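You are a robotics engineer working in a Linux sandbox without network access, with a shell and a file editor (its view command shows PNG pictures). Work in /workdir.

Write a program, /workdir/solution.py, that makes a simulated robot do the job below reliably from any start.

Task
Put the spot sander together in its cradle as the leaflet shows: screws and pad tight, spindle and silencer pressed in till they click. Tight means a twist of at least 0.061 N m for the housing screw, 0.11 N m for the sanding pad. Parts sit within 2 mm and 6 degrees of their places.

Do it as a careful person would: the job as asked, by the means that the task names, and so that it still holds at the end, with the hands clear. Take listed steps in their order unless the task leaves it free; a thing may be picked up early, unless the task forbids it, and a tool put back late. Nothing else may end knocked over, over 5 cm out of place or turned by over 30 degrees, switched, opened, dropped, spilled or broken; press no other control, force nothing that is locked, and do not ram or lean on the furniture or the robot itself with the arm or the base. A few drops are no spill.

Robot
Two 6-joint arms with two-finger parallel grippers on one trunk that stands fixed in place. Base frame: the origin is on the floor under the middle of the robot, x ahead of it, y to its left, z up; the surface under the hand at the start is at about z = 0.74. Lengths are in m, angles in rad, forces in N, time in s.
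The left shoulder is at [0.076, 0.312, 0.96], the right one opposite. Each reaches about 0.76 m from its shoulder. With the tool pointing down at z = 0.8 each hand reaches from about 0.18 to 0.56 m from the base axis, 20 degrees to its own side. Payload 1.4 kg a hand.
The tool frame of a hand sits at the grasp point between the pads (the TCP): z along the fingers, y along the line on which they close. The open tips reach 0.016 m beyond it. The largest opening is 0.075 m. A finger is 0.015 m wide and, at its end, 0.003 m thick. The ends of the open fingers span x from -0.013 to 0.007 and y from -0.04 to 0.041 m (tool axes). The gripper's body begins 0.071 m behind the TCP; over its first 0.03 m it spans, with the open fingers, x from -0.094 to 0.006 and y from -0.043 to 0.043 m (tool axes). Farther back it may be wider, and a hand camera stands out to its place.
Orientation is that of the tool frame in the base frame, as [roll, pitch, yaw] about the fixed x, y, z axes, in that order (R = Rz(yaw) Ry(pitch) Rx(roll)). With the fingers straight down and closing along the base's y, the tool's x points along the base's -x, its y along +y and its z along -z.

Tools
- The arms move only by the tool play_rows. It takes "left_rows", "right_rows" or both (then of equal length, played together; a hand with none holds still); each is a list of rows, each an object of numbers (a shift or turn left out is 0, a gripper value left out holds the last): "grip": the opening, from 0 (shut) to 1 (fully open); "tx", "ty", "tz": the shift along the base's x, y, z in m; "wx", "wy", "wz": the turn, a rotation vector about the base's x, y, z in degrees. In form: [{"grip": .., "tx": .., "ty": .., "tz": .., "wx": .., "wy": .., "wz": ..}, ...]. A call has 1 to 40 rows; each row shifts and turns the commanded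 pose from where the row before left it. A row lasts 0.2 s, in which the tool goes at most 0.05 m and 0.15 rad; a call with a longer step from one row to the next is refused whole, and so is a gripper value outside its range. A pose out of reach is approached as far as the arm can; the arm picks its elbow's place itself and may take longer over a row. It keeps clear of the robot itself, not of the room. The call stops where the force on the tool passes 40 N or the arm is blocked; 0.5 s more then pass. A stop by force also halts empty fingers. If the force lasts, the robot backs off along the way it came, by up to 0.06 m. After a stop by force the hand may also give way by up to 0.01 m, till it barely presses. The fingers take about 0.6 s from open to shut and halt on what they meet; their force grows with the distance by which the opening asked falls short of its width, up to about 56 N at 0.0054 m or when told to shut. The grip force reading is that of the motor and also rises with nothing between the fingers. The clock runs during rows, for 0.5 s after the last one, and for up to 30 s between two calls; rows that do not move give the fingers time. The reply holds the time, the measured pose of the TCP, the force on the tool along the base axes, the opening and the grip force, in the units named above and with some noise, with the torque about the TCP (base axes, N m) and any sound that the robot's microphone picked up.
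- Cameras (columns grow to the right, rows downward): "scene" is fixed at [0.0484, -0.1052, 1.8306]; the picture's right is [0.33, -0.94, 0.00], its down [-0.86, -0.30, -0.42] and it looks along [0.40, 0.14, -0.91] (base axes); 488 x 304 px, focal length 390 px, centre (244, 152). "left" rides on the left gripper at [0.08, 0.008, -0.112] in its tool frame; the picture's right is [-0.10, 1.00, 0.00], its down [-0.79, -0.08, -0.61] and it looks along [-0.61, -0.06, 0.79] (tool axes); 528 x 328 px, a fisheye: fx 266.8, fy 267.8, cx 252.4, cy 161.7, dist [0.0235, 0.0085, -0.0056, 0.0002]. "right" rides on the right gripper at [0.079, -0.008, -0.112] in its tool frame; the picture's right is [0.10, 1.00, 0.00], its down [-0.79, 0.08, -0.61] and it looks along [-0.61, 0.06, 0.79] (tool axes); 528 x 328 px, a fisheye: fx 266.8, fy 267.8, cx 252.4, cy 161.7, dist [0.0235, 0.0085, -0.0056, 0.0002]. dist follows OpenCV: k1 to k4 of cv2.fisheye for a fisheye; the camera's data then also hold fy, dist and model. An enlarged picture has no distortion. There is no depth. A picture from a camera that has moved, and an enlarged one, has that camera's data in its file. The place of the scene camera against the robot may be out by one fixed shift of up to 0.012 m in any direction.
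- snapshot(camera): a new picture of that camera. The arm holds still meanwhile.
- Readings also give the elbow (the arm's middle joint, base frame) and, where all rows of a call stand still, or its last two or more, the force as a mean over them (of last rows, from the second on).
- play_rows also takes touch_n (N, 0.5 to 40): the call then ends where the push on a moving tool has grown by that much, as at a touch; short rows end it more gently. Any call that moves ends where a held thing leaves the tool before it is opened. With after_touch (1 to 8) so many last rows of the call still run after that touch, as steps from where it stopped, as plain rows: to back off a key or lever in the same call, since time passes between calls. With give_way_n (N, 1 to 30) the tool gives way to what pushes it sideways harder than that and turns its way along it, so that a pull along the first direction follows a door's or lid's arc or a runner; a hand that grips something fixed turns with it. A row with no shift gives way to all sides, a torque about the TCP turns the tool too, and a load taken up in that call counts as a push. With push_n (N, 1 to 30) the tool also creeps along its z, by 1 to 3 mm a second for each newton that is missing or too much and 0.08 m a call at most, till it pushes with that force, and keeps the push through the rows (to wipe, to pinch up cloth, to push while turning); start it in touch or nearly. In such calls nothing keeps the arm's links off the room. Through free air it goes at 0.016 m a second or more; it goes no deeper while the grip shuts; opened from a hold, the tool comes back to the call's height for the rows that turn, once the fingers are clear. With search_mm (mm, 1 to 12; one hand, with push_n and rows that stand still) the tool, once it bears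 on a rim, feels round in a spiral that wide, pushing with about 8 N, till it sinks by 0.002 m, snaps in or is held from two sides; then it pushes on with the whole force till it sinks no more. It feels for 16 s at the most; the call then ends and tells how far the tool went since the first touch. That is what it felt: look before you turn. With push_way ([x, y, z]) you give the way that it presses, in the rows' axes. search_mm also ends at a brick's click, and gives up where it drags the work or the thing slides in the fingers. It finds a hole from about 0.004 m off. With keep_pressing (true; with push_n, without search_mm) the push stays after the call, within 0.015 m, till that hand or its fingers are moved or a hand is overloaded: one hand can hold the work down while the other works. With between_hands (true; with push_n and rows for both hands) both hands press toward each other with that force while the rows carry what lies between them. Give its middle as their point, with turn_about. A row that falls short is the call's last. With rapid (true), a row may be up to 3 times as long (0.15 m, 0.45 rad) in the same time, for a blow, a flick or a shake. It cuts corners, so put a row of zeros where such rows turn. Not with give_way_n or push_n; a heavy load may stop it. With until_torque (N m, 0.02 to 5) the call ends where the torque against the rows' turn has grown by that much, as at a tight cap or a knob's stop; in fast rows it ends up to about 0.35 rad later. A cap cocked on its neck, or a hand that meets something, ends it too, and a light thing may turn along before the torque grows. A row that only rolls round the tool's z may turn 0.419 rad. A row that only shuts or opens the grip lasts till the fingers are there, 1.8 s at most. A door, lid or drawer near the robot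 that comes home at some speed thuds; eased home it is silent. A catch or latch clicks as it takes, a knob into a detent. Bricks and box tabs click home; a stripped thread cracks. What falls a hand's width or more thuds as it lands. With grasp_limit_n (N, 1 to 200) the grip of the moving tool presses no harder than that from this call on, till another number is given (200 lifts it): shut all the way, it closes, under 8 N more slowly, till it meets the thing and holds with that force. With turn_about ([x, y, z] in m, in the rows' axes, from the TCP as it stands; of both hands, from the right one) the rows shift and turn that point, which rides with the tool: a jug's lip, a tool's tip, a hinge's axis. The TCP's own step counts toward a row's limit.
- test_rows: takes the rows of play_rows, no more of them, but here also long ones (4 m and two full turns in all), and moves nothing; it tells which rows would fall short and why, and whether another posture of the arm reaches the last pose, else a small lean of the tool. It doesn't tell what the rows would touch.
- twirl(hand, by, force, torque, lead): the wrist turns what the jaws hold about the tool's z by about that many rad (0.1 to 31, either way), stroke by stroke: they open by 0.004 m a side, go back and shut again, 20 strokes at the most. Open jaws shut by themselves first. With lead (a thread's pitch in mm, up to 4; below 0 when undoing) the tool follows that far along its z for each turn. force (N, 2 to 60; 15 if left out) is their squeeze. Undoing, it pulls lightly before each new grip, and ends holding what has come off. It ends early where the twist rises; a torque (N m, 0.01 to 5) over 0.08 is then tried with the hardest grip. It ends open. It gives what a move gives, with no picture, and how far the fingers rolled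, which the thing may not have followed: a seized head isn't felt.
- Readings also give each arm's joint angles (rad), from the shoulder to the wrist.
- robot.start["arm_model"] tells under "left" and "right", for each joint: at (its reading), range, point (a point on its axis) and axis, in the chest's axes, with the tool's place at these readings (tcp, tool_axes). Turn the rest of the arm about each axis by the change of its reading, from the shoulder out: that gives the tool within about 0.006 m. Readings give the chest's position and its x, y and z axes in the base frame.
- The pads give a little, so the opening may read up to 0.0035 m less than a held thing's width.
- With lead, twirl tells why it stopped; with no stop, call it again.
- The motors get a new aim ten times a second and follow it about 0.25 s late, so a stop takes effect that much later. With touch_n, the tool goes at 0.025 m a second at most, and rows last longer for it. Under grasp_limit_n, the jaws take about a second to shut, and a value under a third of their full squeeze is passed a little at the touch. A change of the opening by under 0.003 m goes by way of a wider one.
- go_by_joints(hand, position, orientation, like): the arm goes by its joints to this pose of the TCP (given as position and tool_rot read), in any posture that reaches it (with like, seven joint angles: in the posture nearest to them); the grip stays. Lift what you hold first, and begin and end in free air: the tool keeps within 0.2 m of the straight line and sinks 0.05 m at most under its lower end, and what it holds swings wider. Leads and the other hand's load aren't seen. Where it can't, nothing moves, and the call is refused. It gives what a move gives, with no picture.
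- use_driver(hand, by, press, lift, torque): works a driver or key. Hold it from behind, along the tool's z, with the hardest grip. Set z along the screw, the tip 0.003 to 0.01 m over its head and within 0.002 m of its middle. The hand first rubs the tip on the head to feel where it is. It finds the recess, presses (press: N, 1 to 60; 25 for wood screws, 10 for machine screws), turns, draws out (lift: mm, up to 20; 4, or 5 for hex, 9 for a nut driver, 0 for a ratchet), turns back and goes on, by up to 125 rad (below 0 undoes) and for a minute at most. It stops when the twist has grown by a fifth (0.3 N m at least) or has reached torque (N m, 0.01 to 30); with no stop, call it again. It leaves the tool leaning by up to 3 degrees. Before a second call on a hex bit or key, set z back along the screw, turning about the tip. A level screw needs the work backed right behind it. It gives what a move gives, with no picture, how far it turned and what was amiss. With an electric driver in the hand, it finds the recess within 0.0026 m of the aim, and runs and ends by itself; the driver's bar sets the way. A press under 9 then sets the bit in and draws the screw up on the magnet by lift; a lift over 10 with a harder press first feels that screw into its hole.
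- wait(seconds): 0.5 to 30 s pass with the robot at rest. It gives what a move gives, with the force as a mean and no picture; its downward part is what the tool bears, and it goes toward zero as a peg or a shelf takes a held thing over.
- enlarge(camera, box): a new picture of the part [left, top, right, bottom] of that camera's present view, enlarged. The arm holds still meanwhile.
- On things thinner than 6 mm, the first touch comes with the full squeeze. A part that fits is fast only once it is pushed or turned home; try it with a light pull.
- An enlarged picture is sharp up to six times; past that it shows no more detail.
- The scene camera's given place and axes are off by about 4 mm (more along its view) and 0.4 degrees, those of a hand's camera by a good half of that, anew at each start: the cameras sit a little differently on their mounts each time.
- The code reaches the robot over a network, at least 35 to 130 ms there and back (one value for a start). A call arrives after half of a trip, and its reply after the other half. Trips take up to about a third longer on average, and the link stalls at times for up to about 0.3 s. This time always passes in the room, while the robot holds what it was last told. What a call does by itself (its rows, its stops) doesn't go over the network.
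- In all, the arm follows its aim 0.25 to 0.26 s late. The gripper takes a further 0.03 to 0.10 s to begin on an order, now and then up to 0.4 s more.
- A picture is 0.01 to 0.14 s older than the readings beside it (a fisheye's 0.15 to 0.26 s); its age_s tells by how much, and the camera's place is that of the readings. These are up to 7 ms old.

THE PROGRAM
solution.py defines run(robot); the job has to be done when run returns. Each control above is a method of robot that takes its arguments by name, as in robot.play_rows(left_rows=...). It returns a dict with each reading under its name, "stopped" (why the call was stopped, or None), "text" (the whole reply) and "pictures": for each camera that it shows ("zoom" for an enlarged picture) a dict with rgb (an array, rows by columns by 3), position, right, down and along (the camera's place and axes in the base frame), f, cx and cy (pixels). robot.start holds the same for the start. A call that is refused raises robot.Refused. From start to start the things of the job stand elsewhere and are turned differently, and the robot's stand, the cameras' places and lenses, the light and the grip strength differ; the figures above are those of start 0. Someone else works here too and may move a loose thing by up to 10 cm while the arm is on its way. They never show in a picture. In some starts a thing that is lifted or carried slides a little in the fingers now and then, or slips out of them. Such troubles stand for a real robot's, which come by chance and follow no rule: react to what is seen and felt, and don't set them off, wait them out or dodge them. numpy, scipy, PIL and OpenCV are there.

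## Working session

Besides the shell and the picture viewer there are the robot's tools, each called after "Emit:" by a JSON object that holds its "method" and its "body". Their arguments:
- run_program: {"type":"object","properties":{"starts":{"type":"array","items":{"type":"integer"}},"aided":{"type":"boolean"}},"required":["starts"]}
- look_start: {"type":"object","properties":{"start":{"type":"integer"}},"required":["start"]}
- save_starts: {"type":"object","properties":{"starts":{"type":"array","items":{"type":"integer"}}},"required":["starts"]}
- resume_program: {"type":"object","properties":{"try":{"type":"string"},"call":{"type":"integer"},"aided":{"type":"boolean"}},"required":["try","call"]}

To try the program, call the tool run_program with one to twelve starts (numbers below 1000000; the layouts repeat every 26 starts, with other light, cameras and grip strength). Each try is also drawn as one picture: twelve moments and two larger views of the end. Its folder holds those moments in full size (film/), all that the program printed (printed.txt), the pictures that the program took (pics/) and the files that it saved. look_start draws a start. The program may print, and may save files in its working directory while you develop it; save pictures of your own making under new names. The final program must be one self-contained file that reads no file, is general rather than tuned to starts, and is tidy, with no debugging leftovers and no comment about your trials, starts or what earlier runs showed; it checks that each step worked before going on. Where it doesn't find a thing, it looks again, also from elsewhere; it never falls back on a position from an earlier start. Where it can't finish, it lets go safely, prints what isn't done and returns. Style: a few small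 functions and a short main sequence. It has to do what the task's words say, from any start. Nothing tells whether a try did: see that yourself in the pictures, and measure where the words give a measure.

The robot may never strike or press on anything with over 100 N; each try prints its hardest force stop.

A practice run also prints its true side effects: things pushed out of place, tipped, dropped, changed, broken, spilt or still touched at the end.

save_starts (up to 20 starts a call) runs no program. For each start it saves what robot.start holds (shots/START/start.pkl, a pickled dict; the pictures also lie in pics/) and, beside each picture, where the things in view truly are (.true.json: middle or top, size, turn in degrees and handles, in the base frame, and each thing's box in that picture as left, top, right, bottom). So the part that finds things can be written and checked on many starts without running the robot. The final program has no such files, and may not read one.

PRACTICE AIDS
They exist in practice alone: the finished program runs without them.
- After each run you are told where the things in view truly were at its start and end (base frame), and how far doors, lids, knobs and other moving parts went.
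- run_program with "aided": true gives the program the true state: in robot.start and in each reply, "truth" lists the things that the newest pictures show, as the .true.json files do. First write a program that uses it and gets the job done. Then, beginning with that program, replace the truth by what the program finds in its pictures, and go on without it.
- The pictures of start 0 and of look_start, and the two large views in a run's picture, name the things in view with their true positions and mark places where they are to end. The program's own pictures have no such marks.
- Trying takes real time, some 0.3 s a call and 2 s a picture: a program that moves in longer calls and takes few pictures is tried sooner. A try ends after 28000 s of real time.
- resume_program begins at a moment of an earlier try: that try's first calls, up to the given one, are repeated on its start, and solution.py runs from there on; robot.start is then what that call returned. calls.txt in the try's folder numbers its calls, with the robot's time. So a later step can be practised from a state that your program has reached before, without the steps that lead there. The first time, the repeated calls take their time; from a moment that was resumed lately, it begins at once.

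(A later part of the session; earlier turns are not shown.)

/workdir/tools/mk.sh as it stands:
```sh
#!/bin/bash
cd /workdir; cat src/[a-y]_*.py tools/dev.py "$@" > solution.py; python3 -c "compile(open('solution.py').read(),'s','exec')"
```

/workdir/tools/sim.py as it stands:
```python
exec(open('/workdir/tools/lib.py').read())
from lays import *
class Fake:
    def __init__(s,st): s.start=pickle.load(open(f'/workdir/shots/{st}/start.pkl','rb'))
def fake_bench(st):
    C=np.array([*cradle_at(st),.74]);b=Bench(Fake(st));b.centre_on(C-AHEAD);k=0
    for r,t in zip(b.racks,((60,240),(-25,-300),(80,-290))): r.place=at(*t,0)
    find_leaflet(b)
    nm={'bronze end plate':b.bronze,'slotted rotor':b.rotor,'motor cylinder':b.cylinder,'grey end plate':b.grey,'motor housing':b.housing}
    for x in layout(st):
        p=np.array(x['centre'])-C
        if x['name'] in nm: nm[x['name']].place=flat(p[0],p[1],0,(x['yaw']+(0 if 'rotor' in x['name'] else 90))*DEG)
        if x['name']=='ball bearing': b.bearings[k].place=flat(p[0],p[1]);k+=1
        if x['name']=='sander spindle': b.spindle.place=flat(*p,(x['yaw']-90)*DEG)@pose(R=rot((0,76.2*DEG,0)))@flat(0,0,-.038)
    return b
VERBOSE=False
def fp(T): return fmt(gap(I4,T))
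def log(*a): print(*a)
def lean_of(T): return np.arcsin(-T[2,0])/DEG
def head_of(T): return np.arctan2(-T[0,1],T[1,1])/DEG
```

```bash
cd /workdir && cat src/j_* tools/fake.py
```

```text
# ---------------------------------------------------------------- finding things on the table

CELL = 0.1
CELLS = np.array([(x, y, 0) for x in np.arange(0.28, 0.85, CELL) for y in np.arange(-0.65, 0.66, CELL)])
LOOKOUTS = [(x, y * side, distance, lean) for y in (0.27, 0.08, 0.46) for side in (1, -1)
            for x, distance, lean in ((0.38, 0.36, -5), (0.63, 0.44, 16))]


def from_above(views, middle, size=1200, pixel=0.6 * MM):
    """Views from one place of a camera, joined into one that looks straight down on the table round the middle."""
    eye = views[0].T[:3, 3]
    T = pose(eye, np.diag([1.0, -1.0, -1.0]))
    cx, cy = (eye - middle)[:2] * [1, -1] / pixel + size / 2
    lens = np.array([[eye[2] / pixel, 0, cx - 0.5], [0, eye[2] / pixel, cy - 0.5], [0, 0, 1]])
    rgb = np.full((size, size, 3), np.median(views[0].rgb, (0, 1)), np.uint8)
    for view in views:
        own = np.array([[view.f, 0, view.centre[0]], [0, view.f, view.centre[1]], [0, 0, 1]])
        cv2.warpPerspective(view.rgb, own @ view.T[:3, :3].T @ T[:3, :3] @ np.linalg.inv(lens), (size, size), rgb,
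                            cv2.INTER_LINEAR | cv2.WARP_INVERSE_MAP, cv2.BORDER_TRANSPARENT)
    joined = View(dict(rgb=rgb, f=lens[0, 0], cx=cx, cy=cy), T)
    joined.blockers = views[0].blockers
    return joined


def overview(bench, lookout, calibrated=True):
    """A hand's view of the table from one of the lookouts, and the cells of the table that it shows."""
    x, y, distance, lean = lookout
    arm = bench.arms[y < 0]
    middle = np.array([x, y, TABLE]) + arm.model.base
    bench.park(bench.other(arm))
    bench.travel(arm, bench.viewpoint(arm, middle, distance, 0, lean * DEG), 0)
    if calibrated:
        with suppress(Trouble):
            bench.sight(arm, radius=0.11, reach=0.015)
    width, height = arm.optics['size']
    views = [arm.enlarge(np.array([arm.optics['cx'] + k * 0.25 * width, 0]), 0.28 * height) for k in (-1, 1, 0)]
    cells = CELLS + TABLE * UP + arm.model.base
    shown = np.any([view.inside(view.pixels(cells), -60) for view in views], 0) & (np.abs(cells - middle).max(1) < 0.36)
    return from_above(views, middle), cells[shown]


def spot(view, group, rests, period, cells, slack=1, count=4):
    """The best few fits of a group that lies, in one of its rests, somewhere in these cells.
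    A disc is not looked for edge-on, since any straight edge would then do."""
    shape, eye, guesses, blockers = group[0][0], view.T[:3, 3], [], view.blockers
    view.blockers = []
    for rest in rests:
        middle = carry(rest, shape.middle)
        middle[2] = max(middle[2], 0.8 * carry(rest, shape.high * UP)[2])
        for turn in np.arange(0, 360, 12) * DEG if rest[2, 2] < 0.99 else (0,):
            for cell in cells:
                T, p = flat(*cell[:2], 0, turn) @ shifted(rest, -middle * [1, 1, 0]), np.array([*cell[:2], middle[2]])
                if shape.high[2] > shape.high[0] or unit(eye - p) @ T[:3, 2] > 0.45:
                    score, shift = best_shifts(view, group, T, 0.55 * CELL * view.f / carry(inv(view.T), p)[2])[0]
                    ray = view.rays(view.pixels(p) + shift)
                    moved = eye + ray * (p[2] - eye[2]) / ray[2]
                    guesses.append((score, moved, shifted(T, moved - p)))
    view.blockers, fits, taken = blockers, [], []
    for _, p, T in sorted(guesses, key=lambda guess: -guess[0]):
        if len(fits) < count and sum(np.linalg.norm(p - other) < 0.02 for other in taken) < 1 + (T[2, 2] < 0.99) + (count > 4):
            found = search(view, group, T, doubt((10, 10, 3 * slack), (slack, slack, 8)), 0.006, period, 0.6)
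            view.blockers, shown = [], found.count
            shown /= max(len(view.edges(group, found.T, -1e9)), 1)
            view.blockers = blockers
            fits.append((found.match * min(shown + 0.3, 1), found.T if count > 4 else resting(found.T, T)))
            taken.append(p)
    return fits


def find_cradle(bench):
    """Puts the bench frame on the cradle, as the scene camera shows it or else a hand's."""
    def scene():
        picture = bench.robot.start['pictures']['scene']
        view = View(picture)
        half = min(0.3 * view.f / np.linalg.norm(AHEAD - view.T[:3, 3]), view.size.min() / 2)
        middle = np.clip(view.pixels(AHEAD), half, view.size - half)
        view = View(bench.robot.enlarge(camera='scene', box=np.r_[middle - half, middle + half].tolist())['pictures']['zoom'])
        view.T = shifted(view.T, -AHEAD)
        cells = CELLS + TABLE * UP - AHEAD
        return view, cells[view.inside(view.pixels(cells), 0)]
    group = [(thing.shape, thing.T) for thing in bench.sander()]
    for lookout in (None, *LOOKOUTS[4:8]):
        view, cells = overview(bench, lookout, False) if lookout else scene()
        match, T = max(spot(view, group, [np.eye(4)], 0, cells, 4 if lookout else 1), key=lambda found: found[0], default=(0, None))
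        log('cradle', match, fp(T))
        if match > 0.42:
            return bench.centre_on(T[:3, 3])
    raise Trouble('the cradle is not to be seen')


def find_leaflet(bench):
    """Places the leaflet, a white A3 sheet that leans back behind the cradle, where the scene picture shows its rim best."""
    view = View(bench.robot.start['pictures']['scene'])
    view.T = shifted(view.T, bench.arms[0].model.base)
    white = view.tone.min(2)

    def rim(inset):
        corners = np.array([(1, 1), (1, -1), (-1, -1), (-1, 1)]) * (np.array([0.1485, 0.21]) - inset) + [0.1485, 0]
        up, across = np.vstack(np.linspace(corners, np.roll(corners, 1, 0), 16, endpoint=False)).T
        return np.c_[up * np.sin(30 * DEG), across, up * np.cos(30 * DEG)]
    best = np.array([0.2, 0, 0])
    for reach, steps in (((0.15, 0.3, 0.42), (25, 49, 17)), ((0.012, 0.012, 0.05), (9, 9, 9))):
        places = best + np.stack(np.meshgrid(*map(np.linspace, np.negative(reach), reach, steps)), -1).reshape(-1, 3)
        poses = np.array([flat(x, y, 0, yaw) for x, y, yaw in places])
        inner, outer = (view.pixels(carry(poses, rim(inset))) for inset in (0.007, -0.007))
        step = np.clip(view.sample(white, inner) - view.sample(white, outer), -0.4, 0.4) * view.inside(outer, 0)
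        best = places[step.mean(1).argmax()]
    bench.leaflet.place = flat(*best[:2], 0, best[2])
    log('leaflet', step.mean(1).max(), fp(bench.leaflet.T))


def is_free(bench, thing, T):
    """Whether a thing could lie at T without reaching into another."""
    middle = thing.shape.middle
    core = [(*(middle[:2] + polar(0.5 * thing.shape.high[0], a)), z, 0) for a in range(0, 360, 60) for z in (middle[2], 3 * MM)]
    return clearance(T[None], np.array(core), bench.obstacles(thing))[0] > 0


def askew(part):
    """The ways in which a fallen part may lie on other things, or lean on them."""
    radius, middle = part.shape.high[0] / MM, part.shape.middle[2] / MM
    return [shifted(rest, height * UP) for rest in part.rests for height in (0.015, 0.042, 0.07)] + [
        lying(tilt, middle, radius * np.sin(tilt * DEG) + middle * np.cos(tilt * DEG) + 3) for tilt in range(15, 91, 15)]


def survey(bench, things, near=None):
    """Finds these racks and loose parts, from one lookout after another, the nearest to a given point first."""
    lookouts, sightings = LOOKOUTS, []
    if near is not None:
        lookouts = sorted(lookouts, key=lambda lookout: np.hypot(*(near - bench.arms[0].model.base)[:2] - lookout[:2]))
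    for thing in things:
        thing.place = None
    for k, lookout in enumerate(lookouts):
        view, cells = overview(bench, lookout)
        view.blockers = view.blockers + [(shape, T, 1.5 * MM) for shape, T in bench.obstacles()]
        for thing in {thing.shape: thing for thing in things if thing.place is None}.values():
            group = thing.group + [(part.shape, part.rack.pose) for part in bench.standing_in(thing)[1:]]
            sightings += [(match, thing.shape, T) for match, T in spot(view, group, thing.rests, thing.period, cells)]
            if near is not None and max(sighting[0] for sighting in [(0,), *sightings]) < 0.7:
                found = spot(view, group, askew(thing), thing.period, cells, 8, 10)
                sightings += [(match - 0.04, thing.shape, T) for match, T in found if match > 0.6]
        for match, shape, T in sorted(sightings, key=lambda sighting: -sighting[0]):
            thing = next((thing for thing in things if thing.shape is shape and thing.place is None), None)
            if thing and match > (0.62 if k < 3 else 0.5 if k < len(lookouts) - 1 else 0.42) and is_free(bench, thing, T):
                thing.place = T
                log('   found', k, thing.name, match, fp(T))
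        missing = [thing.name for thing in things if thing.place is None]
        if not missing:
            return
    raise Trouble('not to be seen: ' + ', '.join(missing))
# offline smoke test: perfect arm, oracle vision.  usage: fake.py START [fault ...]
exec(open('/workdir/tools/sim.py').read())
import os,traceback,copy
ST=int(sys.argv[1]);FAULTS=dict(a.split('=') for a in sys.argv[2:]);os.makedirs('/tmp/fk',exist_ok=True);os.chdir('/tmp/fk')
W=fake_bench(ST);C=np.array([*cradle_at(ST),.74]);rng=np.random.default_rng(ST)
for p in W.parts+W.fixtures: p.true=p.T.copy();p.on=p is W.head
def seats_of(p):
    m=W.bronze if p is W.rotor else W.rotor if p.shape is VANE else W.housing if p.shape in(SCREW,SPINDLE) else W.spindle if p is W.pad else W.head
    if p.shape is VANE: return [m.true@s for s in SLOTS]
    if p.shape is SCREW: return [m.true@s.seat.pose for s in W.screws]
    if p.shape is BEARING: return [W.head.true@at(0,0,35)]+[W.grey.true@at(0,0,3)]*W.grey.on
    return [m.true@p.seat.pose]
def seat_near(p,T,r=1.2*MM): return next((S for S in sorted(seats_of(p),key=lambda S:np.linalg.norm((S-T)[:3,3])) if np.hypot(*(S-T)[:2,3])<r and T[2,3]<S[2,3]+p.seat.depth+MM),None)
class R:
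    class Refused(Exception): pass
    def __init__(s):
        s.start=W.robot.start;s.t=0;s.h={}
        for a in W.arms: s.h[a.hand]=dict(aim=a.aim.copy(),T=a.aim.copy(),w=.075,held=None,mount=a.mount,opt=a.optics,count=0)
    def reply(s,stopped=None,text=''):
        r=dict(stopped=stopped,text=text,time_s=round(s.t,1))
        for k,h in s.h.items(): r|={k+'_position':h['T'][:3,3],k+'_tool_rot':Rotation.from_matrix(h['T'][:3,:3]).as_euler('xyz'),k+'_grip_width':h['w']}
        return r
    def drop(s,h,lost=False):
        p,h['held']=h['held'],None;S=None if lost else seat_near(p,p.true,2*MM)
        if S is not None:
            z=S[2,3] if not p.seat.thread else p.true[2,3] if p.on else S[2,3]+p.seat.thread.rest
            p.true=flat(*S[:2,3],z,yaw_of(S) if p.period and p is not W.rotor else yaw_of(p.true));p.on=True
        elif p.home and not lost and np.linalg.norm((p.true-p.home.thing.true@p.home.pose)[:3,3])<.004: pass
        else:
            xy=p.true[:2,3]+(np.array([0,.13]) if np.hypot(*p.true[:2,3])<.1 else 0);r=p.rests[-1] if lost else p.rests[0]
            p.true=flat(*xy,0,yaw_of(p.true@inv(r)))@shifted(r,-r[:3,3]*[1,1,0]);p.on=False;print('   [world] on table',p.name,fp(p.true))
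    def play_rows(s,left_rows=None,right_rows=None,rapid=False,until_torque=None,grasp_limit_n=None):
        hand='left' if left_rows else 'right';h=s.h[hand];text='';s.t+=.6;assert 0<len(left_rows or right_rows)<=40
        for r in left_rows or right_rows:
            d=np.array([r[k] for k in('tx','ty','tz','wx','wy','wz')])*[1,1,1,DEG,DEG,DEG];s.t+=.2
            if np.linalg.norm(d[:3])>.05*(1+2*rapid) or np.linalg.norm(d[3:])>.15*(1+2*rapid): raise s.Refused(f'long row {d}')
            h['aim']=nudged(h['aim'],d);q=joints(hand,h['aim'])
            if slack(q)<-.25: print('   [world] out of reach',q)
            p=h['held'];T=forward(hand,q-W.arms[hand=='right'].strain(q,UP*(p.weight if p else 0))-Arm.LEAD+rng.normal(size=6)*3e-4)
            if p:
                P=shifted(T,-C)@h['in'];S=seat_near(p,P,(6 if seat_near(p,p.true) is None else 25)*MM);turn=wrap(yaw_of(P)-yaw_of(p.true));h['count']+=1
                if p.on and p.seat.thread:
                    z=p.true[2,3]+turn/2/np.pi*(.83 if p.shape is SCREW else 1.2)*MM;p.true=flat(*p.true[:2,3],max(z,seat_near(p,p.true)[2,3]),yaw_of(P))
                    if z<p.true[2,3] and until_torque: h['aim']=h['T'];return s.reply('the torque grew by the amount asked')
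                elif p.shape is VANE and seat_near(p,p.true,2*MM) is not None and P[2,3]<.064 and abs(turn)>.02:
                    for x in [W.rotor]+[v for v in W.vanes if v.on]: x.true=flat(yaw=turn)@x.true
                    p.true=P
                else:
                    low=(S[2,3]+(p.seat.thread.rest if p.seat.thread else 0) if S is not None else 0 if P[2,2]>.9 else -1)
                    if P[2,3]<low: text='heard: snap' if p.seat.clicks and S is not None else '';T=shifted(T,(low-P[2,3])*UP)
                    if S is not None and P[2,3]<S[2,3]+p.seat.depth-MM: T=shifted(T,(S-P)[:3,3]*[1,1,0])
                    p.true=shifted(T,-C)@h['in']
                    if FAULTS.get(p.name.split()[0])==str(h['count']): del FAULTS[p.name.split()[0]];s.drop(h,True);h['w']=0;h['aim']=h['T']=T;return s.reply('the held thing left the tool')
            h['T']=T
            if 'grip' in r:
                w=r['grip']*.075
                if p and w>h['w']+MM: s.drop(h)
                if not h['held']:
                    for x in W.parts[1:]:
                        I=inv(shifted(T,-C))@x.true;g=carry(I,x.hold.low*UP)
                        if w<x.hold.width<h['w'] and np.linalg.norm(g-[0,0,.014])<.007 and not(x.on and not x.seat.thread): h['held'],h['in'],h['count']=x,I,0;h['w']=x.hold.width-MM;break
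                    else: h['w']=w
        return s.reply(None,text)
    def enlarge(s,camera,box):
        s.t+=.1
        if camera=='scene': return dict(pictures=dict(zoom=s.start['pictures']['scene']))
        h=s.h[camera];T=h['T']@h['mount'];o=h['opt'];k=528/(box[2]-box[0]);assert box[0]>-1e-6 and box[3]<328.01
        return dict(pictures=dict(zoom=dict(rgb=np.zeros((528,528,3),np.uint8),f=o['f']*k*.9,cx=(o['cx']-box[0])*k,cy=(o['cy']-box[1])*k,position=T[:3,3],right=T[:3,0],down=T[:3,1],along=T[:3,2])))
robot=R()
def oracle(view,group,T,reach,period=0):
    shape=group[0][0]
    if shape in FINGERS.values(): return Fit(T,doubt(.1,.1),.9,99)
    cam=min((shifted(h['T']@h['mount'],-C) for h in robot.h.values()),key=lambda c:np.linalg.norm((c-view.T)[:3,3]));fix=view.T@inv(cam)
    x=min((x for x in W.parts+W.fixtures if x.shape is shape),key=lambda x:np.linalg.norm((fix@x.true-T)[:3,3]));X=fix@x.true
    if isinstance(x,Part): X=min((X@flat(yaw=a) for a in np.arange(0,6.28,x.period or DEG/2)),key=lambda Y:np.linalg.norm(gap(Y,T)[3:]))
    n=len(view.edges(group,X));ok=np.linalg.norm((X-T)[:3,3])<reach*1.5+.002 and n>8
    if 0<n<25: print('   [world] few edges',x.name,n)
    return Fit(X if ok else T,doubt(.1,.1),.9*ok,n)
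def search(view,group,T,cov,reach,period=0,enough=.8): return oracle(view,group,T,reach)
def fit(views,group,T,cov,*a): return oracle(views[0],group,T,.003)
def spot(view,group,rests,period,cells,slack=1,count=4):
    if group[0][0] is CRADLE: return [(.9,pose(C-AHEAD))]
    return [(.9,x.true) for x in W.parts+W.fixtures if x.shape is group[0][0] and not x.on and len(cells) and np.abs(cells-x.true[:3,3])[:,:2].max(1).min()<.06 and any(abs(r[2,2]-x.true[2,2])<.1 and abs(r[2,3]-x.true[2,3])<.003 for r in rests)]
def truths(*a): pass
def log(*a):
    if str(a[0]).startswith(('##','TROU','   rotor','   better','   hard','   resync','   regrip','   clicked')): print(*[round(float(x),2) if isinstance(x,(float,np.floating)) else x for x in a])
b=Bench(robot)
for k,(name,step) in enumerate(steps_of(b)):
    try: step()
    except Trouble as t: print('STOPPED',k,name,t);break
clear_hands(b);print('sim',round(robot.t),'off:',[p.name for p in W.parts[1:] if not p.on or p.true[2,3]>seat_near(p,p.true)[2,3]+MM/2])
```

```bash
cd /workdir && (time timeout 500 python3 tools/fake.py 7 2>&1 | tail -50) & (cd /workdir; time timeout 500 python3 tools/fake.py 11 2>&1 | tail -12); wait
```

```text
##### cylinder left ease -inf direct False lean -30.0
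TROUBLE the fingers missed the cylinder
##### cylinder left ease -inf direct False lean -30.0
TROUBLE the fingers missed the cylinder
##### cylinder left ease -inf direct False lean -30.0
TROUBLE the fingers missed the cylinder
##### cylinder left ease -inf direct False lean -30.0
TROUBLE the fingers missed the cylinder
##### cylinder left ease -inf direct False lean -30.0
TROUBLE the fingers missed the cylinder
STOPPED 4 fitting the cylinder the fingers missed the cylinder
sim 248 off: ['cylinder', 'vane', 'vane', 'vane', 'vane', 'vane', 'grey plate', 'second bearing', 'housing', 'screw', 'screw', 'screw', 'spindle', 'silencer', 'pad']
##### vane left ease 0.88 direct True lean 12.0
   [world] few edges vane 8
   rotor off 0.05 turn -0.05 [-0.00 -0.00 44.00 0.00 0.00 -17.95]
##### vane left ease 0.8 direct True lean 18.0
   [world] few edges vane 18
   rotor off 0.05 turn -0.05 [0.00 0.00 44.00 0.00 0.00 -17.95]
##### grey plate left ease 1.18 direct True lean 12.0
##### second bearing left ease 0.44 direct False lean 36.0
   better place [(np.float64(0.8706328011935172), np.int64(187))] [-150.00 -140.00 0.00 0.00 0.00 -48.00]
   [world] on table second bearing [-151.77 -138.28 0.00 0.00 0.00 11.94]
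##### second bearing left ease 1.2 direct True lean 12.0
##### housing left ease -inf direct False lean -30.0
   better place [(np.float64(1.204412324127516), np.int64(28))] [-190.00 -40.00 0.00 -0.00 -0.00 -156.00]
   [world] on table housing [-190.42 -48.62 0.00 -0.00 -0.00 -156.38]
##### housing left ease 1.06 direct True lean 12.0
##### screw left ease 0.76 direct True lean 30.0
##### screw right ease 0.76 direct True lean 30.0
   regrip 7.0 [-0.27 -2.77 -1.10 -0.29 0.17 -0.26]
##### screw left ease 0.57 direct True lean 36.0
##### screw down screw left 116 lean 6.0
   hard 0.0 True w 7.0 [-0.51  0.09 -0.74]
   resync [-0.08 0.09 0.40 0.03 0.06 -0.23]
   hard 0.0 True w 7.0 [-0.24  0.17 -0.32]
##### screw down screw left 148 lean 30.0
   resync [-0.28 -0.01 0.13 0.02 0.09 -0.26]
   hard 0.0 True w 7.0 [-0.15 -0.09 -0.14]
   resync [0.15 0.49 0.49 0.02 0.06 -0.09]
   hard 4.0 True w 7.0 [1.61 0.78 4.95]
##### screw down screw left 96 lean 18.0
   resync [0.26 0.40 0.27 0.04 -0.00 -0.24]
   hard 0.0 True w 7.0 [-0.15 -0.16 -0.38]
   resync [0.16 0.56 0.05 0.01 0.00 -0.05]
   hard 4.0 True w 7.0 [2.12 1.87 5.54]
##### spindle right ease -0.41 direct False lean 66.0
   resync [-0.06 0.24 0.19 0.03 0.01 -0.15]
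   better place [(np.float64(0.10589064561171393), np.int64(138)), (np.float64(0.4689173157770985), np.int64(136)), (np.float64(0.43386370161381843), np.int64(105)), (np.float64(0.46804532610418115), np.int64(104)), (np.float64(0.4688095923289515), np.int64(135)), (np.float64(0.04875353958587812), np.int64(40)), (np.float64(0.46878393810595087), np.int64(121)), (np.float64(0.46774283057608945), np.int64(103)), (np.float64(0.4694199989225619), np.int64(152)), (np.float64(-0.17050099748535855), np.int64(108))] [-178.61 -335.05 4.94 -70.32 51.09 89.69]
   [world] on table spindle [-181.26 -337.24 4.94 -73.47 48.54 93.70]
##### spindle right ease 0.32 direct True lean 42.0
##### spindle left ease 0.27 direct True lean -30.0
   clicked True [-0.01 -0.00 0.00 0.07 0.04 -0.16]
##### silencer right ease 0.92 direct True lean 24.0
   clicked True [0.01 -0.03 -0.23 0.26 0.14 0.07]
##### pad right ease 0.57 direct True lean 36.0
##### screw down pad left 168 lean 12.0
   [world] few edges spindle 4
   hard 0.0 True w 61.0 [-0.2  -0.16 -1.7 ]
   resync [-0.04 -0.18 0.55 0.06 -0.07 -0.18]
   hard 4.0 True w 61.0 [1.14 1.72 3.46]
   resync [-0.13 0.13 -0.09 0.06 0.06 -0.20]
sim 1098 off: []
real	0m9.598s
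user	0m8.890s
sys	0m0.197s

real	0m50.157s
user	0m51.146s
sys	0m0.392s
```

```bash
cd /workdir && sed -i 's/np.linalg.norm(g-\[0,0,.014\])<.007/np.linalg.norm(g-[0,0,.014])<(.012 if x.hold.width>.03 else .007)/' tools/fake.py && (timeout 500 python3 tools/fake.py 11 2>&1 | cut -c1-150 | grep -v 'resync\|few edges\|hard\|rotor off' | tail -40) & (cd /workdir; sleep 1; timeout 500 python3 tools/fake.py 1 cylinder=12 rotor=30 2>&1 | cut -c1-150| grep -v 'resync\|few edges\|hard\|rotor off' | tail -40 > /tmp/f1.txt); wait; echo; cat /tmp/f1.txt
```

```text
leaflet 0.31319553 [159.50 -34.50 0.00 0.00 0.00 -0.72]
##### first bearing left ease 0.67 direct True lean 18.0
##### bronze plate left ease 0.61 direct True lean 24.0
##### rotor left ease 1.06 direct True lean 18.0
##### cylinder left ease -inf direct False lean -30.0
   better place [(np.float64(0.7547268758609573), np.int64(75))] [-190.00 -140.00 0.00 -0.00 -0.00 -120.00]
   [world] on table cylinder [-199.40 -125.76 0.00 -0.00 -0.00 -120.09]
##### cylinder left ease 0.98 direct True lean 18.0
##### cylinder left ease 0.98 direct True lean 18.0
##### vane left ease 0.82 direct True lean 18.0
##### vane left ease 0.79 direct True lean 18.0
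##### vane left ease 0.74 direct True lean 24.0
##### vane left ease 0.73 direct True lean 24.0
##### vane left ease 0.73 direct True lean 24.0
##### grey plate right ease -1.12 direct True lean 30.0
##### second bearing left ease 1.11 direct True lean 18.0
##### housing right ease 0.9 direct True lean 24.0
##### screw right ease 0.76 direct True lean 30.0
##### screw right ease 1.11 direct True lean 18.0
##### screw right ease 0.76 direct True lean 30.0
##### screw down screw left 128 lean 30.0
##### screw down screw right 168 lean 30.0
##### screw down screw left 52 lean 24.0
##### spindle right ease 0.31 direct False lean 42.0
   better place [(np.float64(0.50892913695392), np.int64(96)), (np.float64(0.42520450143457955), np.int64(176)), (np.float64(0.4038450334089452), np.i
   [world] on table spindle [-188.84 151.85 4.94 62.76 56.59 -80.05]
##### spindle left ease 0.32 direct True lean 42.0
   clicked True [-0.01 -0.00 -0.14 0.03 -0.01 -0.20]
##### silencer right ease 1.16 direct True lean 12.0
   clicked True [0.01 -0.02 -0.43 0.35 0.16 0.01]
##### pad right ease 0.95 direct True lean 24.0
##### screw down pad left 140 lean 36.0
sim 1145 off: []

##### first bearing right ease 0.88 direct True lean 12.0
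##### bronze plate right ease 0.78 direct True lean 24.0
##### rotor left ease 0.82 direct True lean 24.0
   [world] on table rotor [0.13 132.14 0.00 -0.00 -0.00 -161.84]
TROUBLE the rotor slipped out of the fingers
##### rotor left ease 0.85 direct True lean 24.0
##### cylinder right ease 0.56 direct False lean -6.0
   better place [(np.float64(1.140120062624011), np.int64(82))] [-190.00 60.00 0.00 0.00 0.00 156.00]
   [world] on table cylinder [-190.51 60.74 0.00 0.00 0.00 156.31]
TROUBLE the cylinder slipped out of the fingers
##### cylinder right ease 0.95 direct True lean 18.0
##### vane left ease 0.71 direct True lean 24.0
   [world] out of reach [-0.58  1.37  0.24  1.33 -0.37  1.04]
##### vane left ease 0.72 direct True lean 24.0
##### vane left ease 0.62 direct True lean 30.0
##### vane left ease 0.43 direct True lean 36.0
##### vane left ease 0.42 direct True lean 36.0
##### grey plate right ease 1.05 direct True lean 18.0
##### second bearing right ease 0.95 direct True lean 24.0
##### housing right ease 1.11 direct True lean 18.0
##### screw right ease 0.95 direct True lean 24.0
##### screw right ease 1.2 direct True lean 12.0
##### screw right ease 0.95 direct True lean 24.0
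##### screw down screw left 116 lean 30.0
##### screw down screw right 168 lean 30.0
##### screw down screw right 48 lean 24.0
##### spindle right ease 0.31 direct False lean 42.0
   better place [(np.float64(0.5040536133813986), np.int64(268)), (np.float64(0.29180706413362106), np.int64(257)), (np.float64(0.2780116108980013), n
   [world] on table spindle [-222.60 92.90 4.94 -23.89 73.52 30.47]
##### spindle left ease 0.32 direct True lean 42.0
   clicked True [-0.02 0.00 -0.00 0.25 -0.23 0.13]
##### silencer right ease 1.17 direct True lean 12.0
   clicked True [0.00 -0.01 -0.01 0.28 0.11 0.01]
##### pad right ease 1.11 direct True lean 18.0
##### screw down pad right 152 lean 30.0
   [world] out of reach [ 0.44  1.18  0.24  1.6   0.52 -1.36]
   [world] out of reach [ 0.44  1.18  0.24  1.6   0.52 -1.36]
   [world] out of reach [ 0.43  1.19  0.27  1.59  0.51 -1.37]
   [world] out of reach [ 0.43  1.2   0.27  1.58  0.51 -1.37]
sim 1163 off: []
```

```bash
cd /workdir && cat > tools/x9.py <<'E'
TRIES=5;LIMIT=6000
def before(b,k):
    global TRIES,VERBOSE
    if k>=21: TRIES=3;VERBOSE=True
E
tools/mk.sh tools/x9.py && rm -rf old/src_024 && cp -r src old/src_024
```

```text
(no output)
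```

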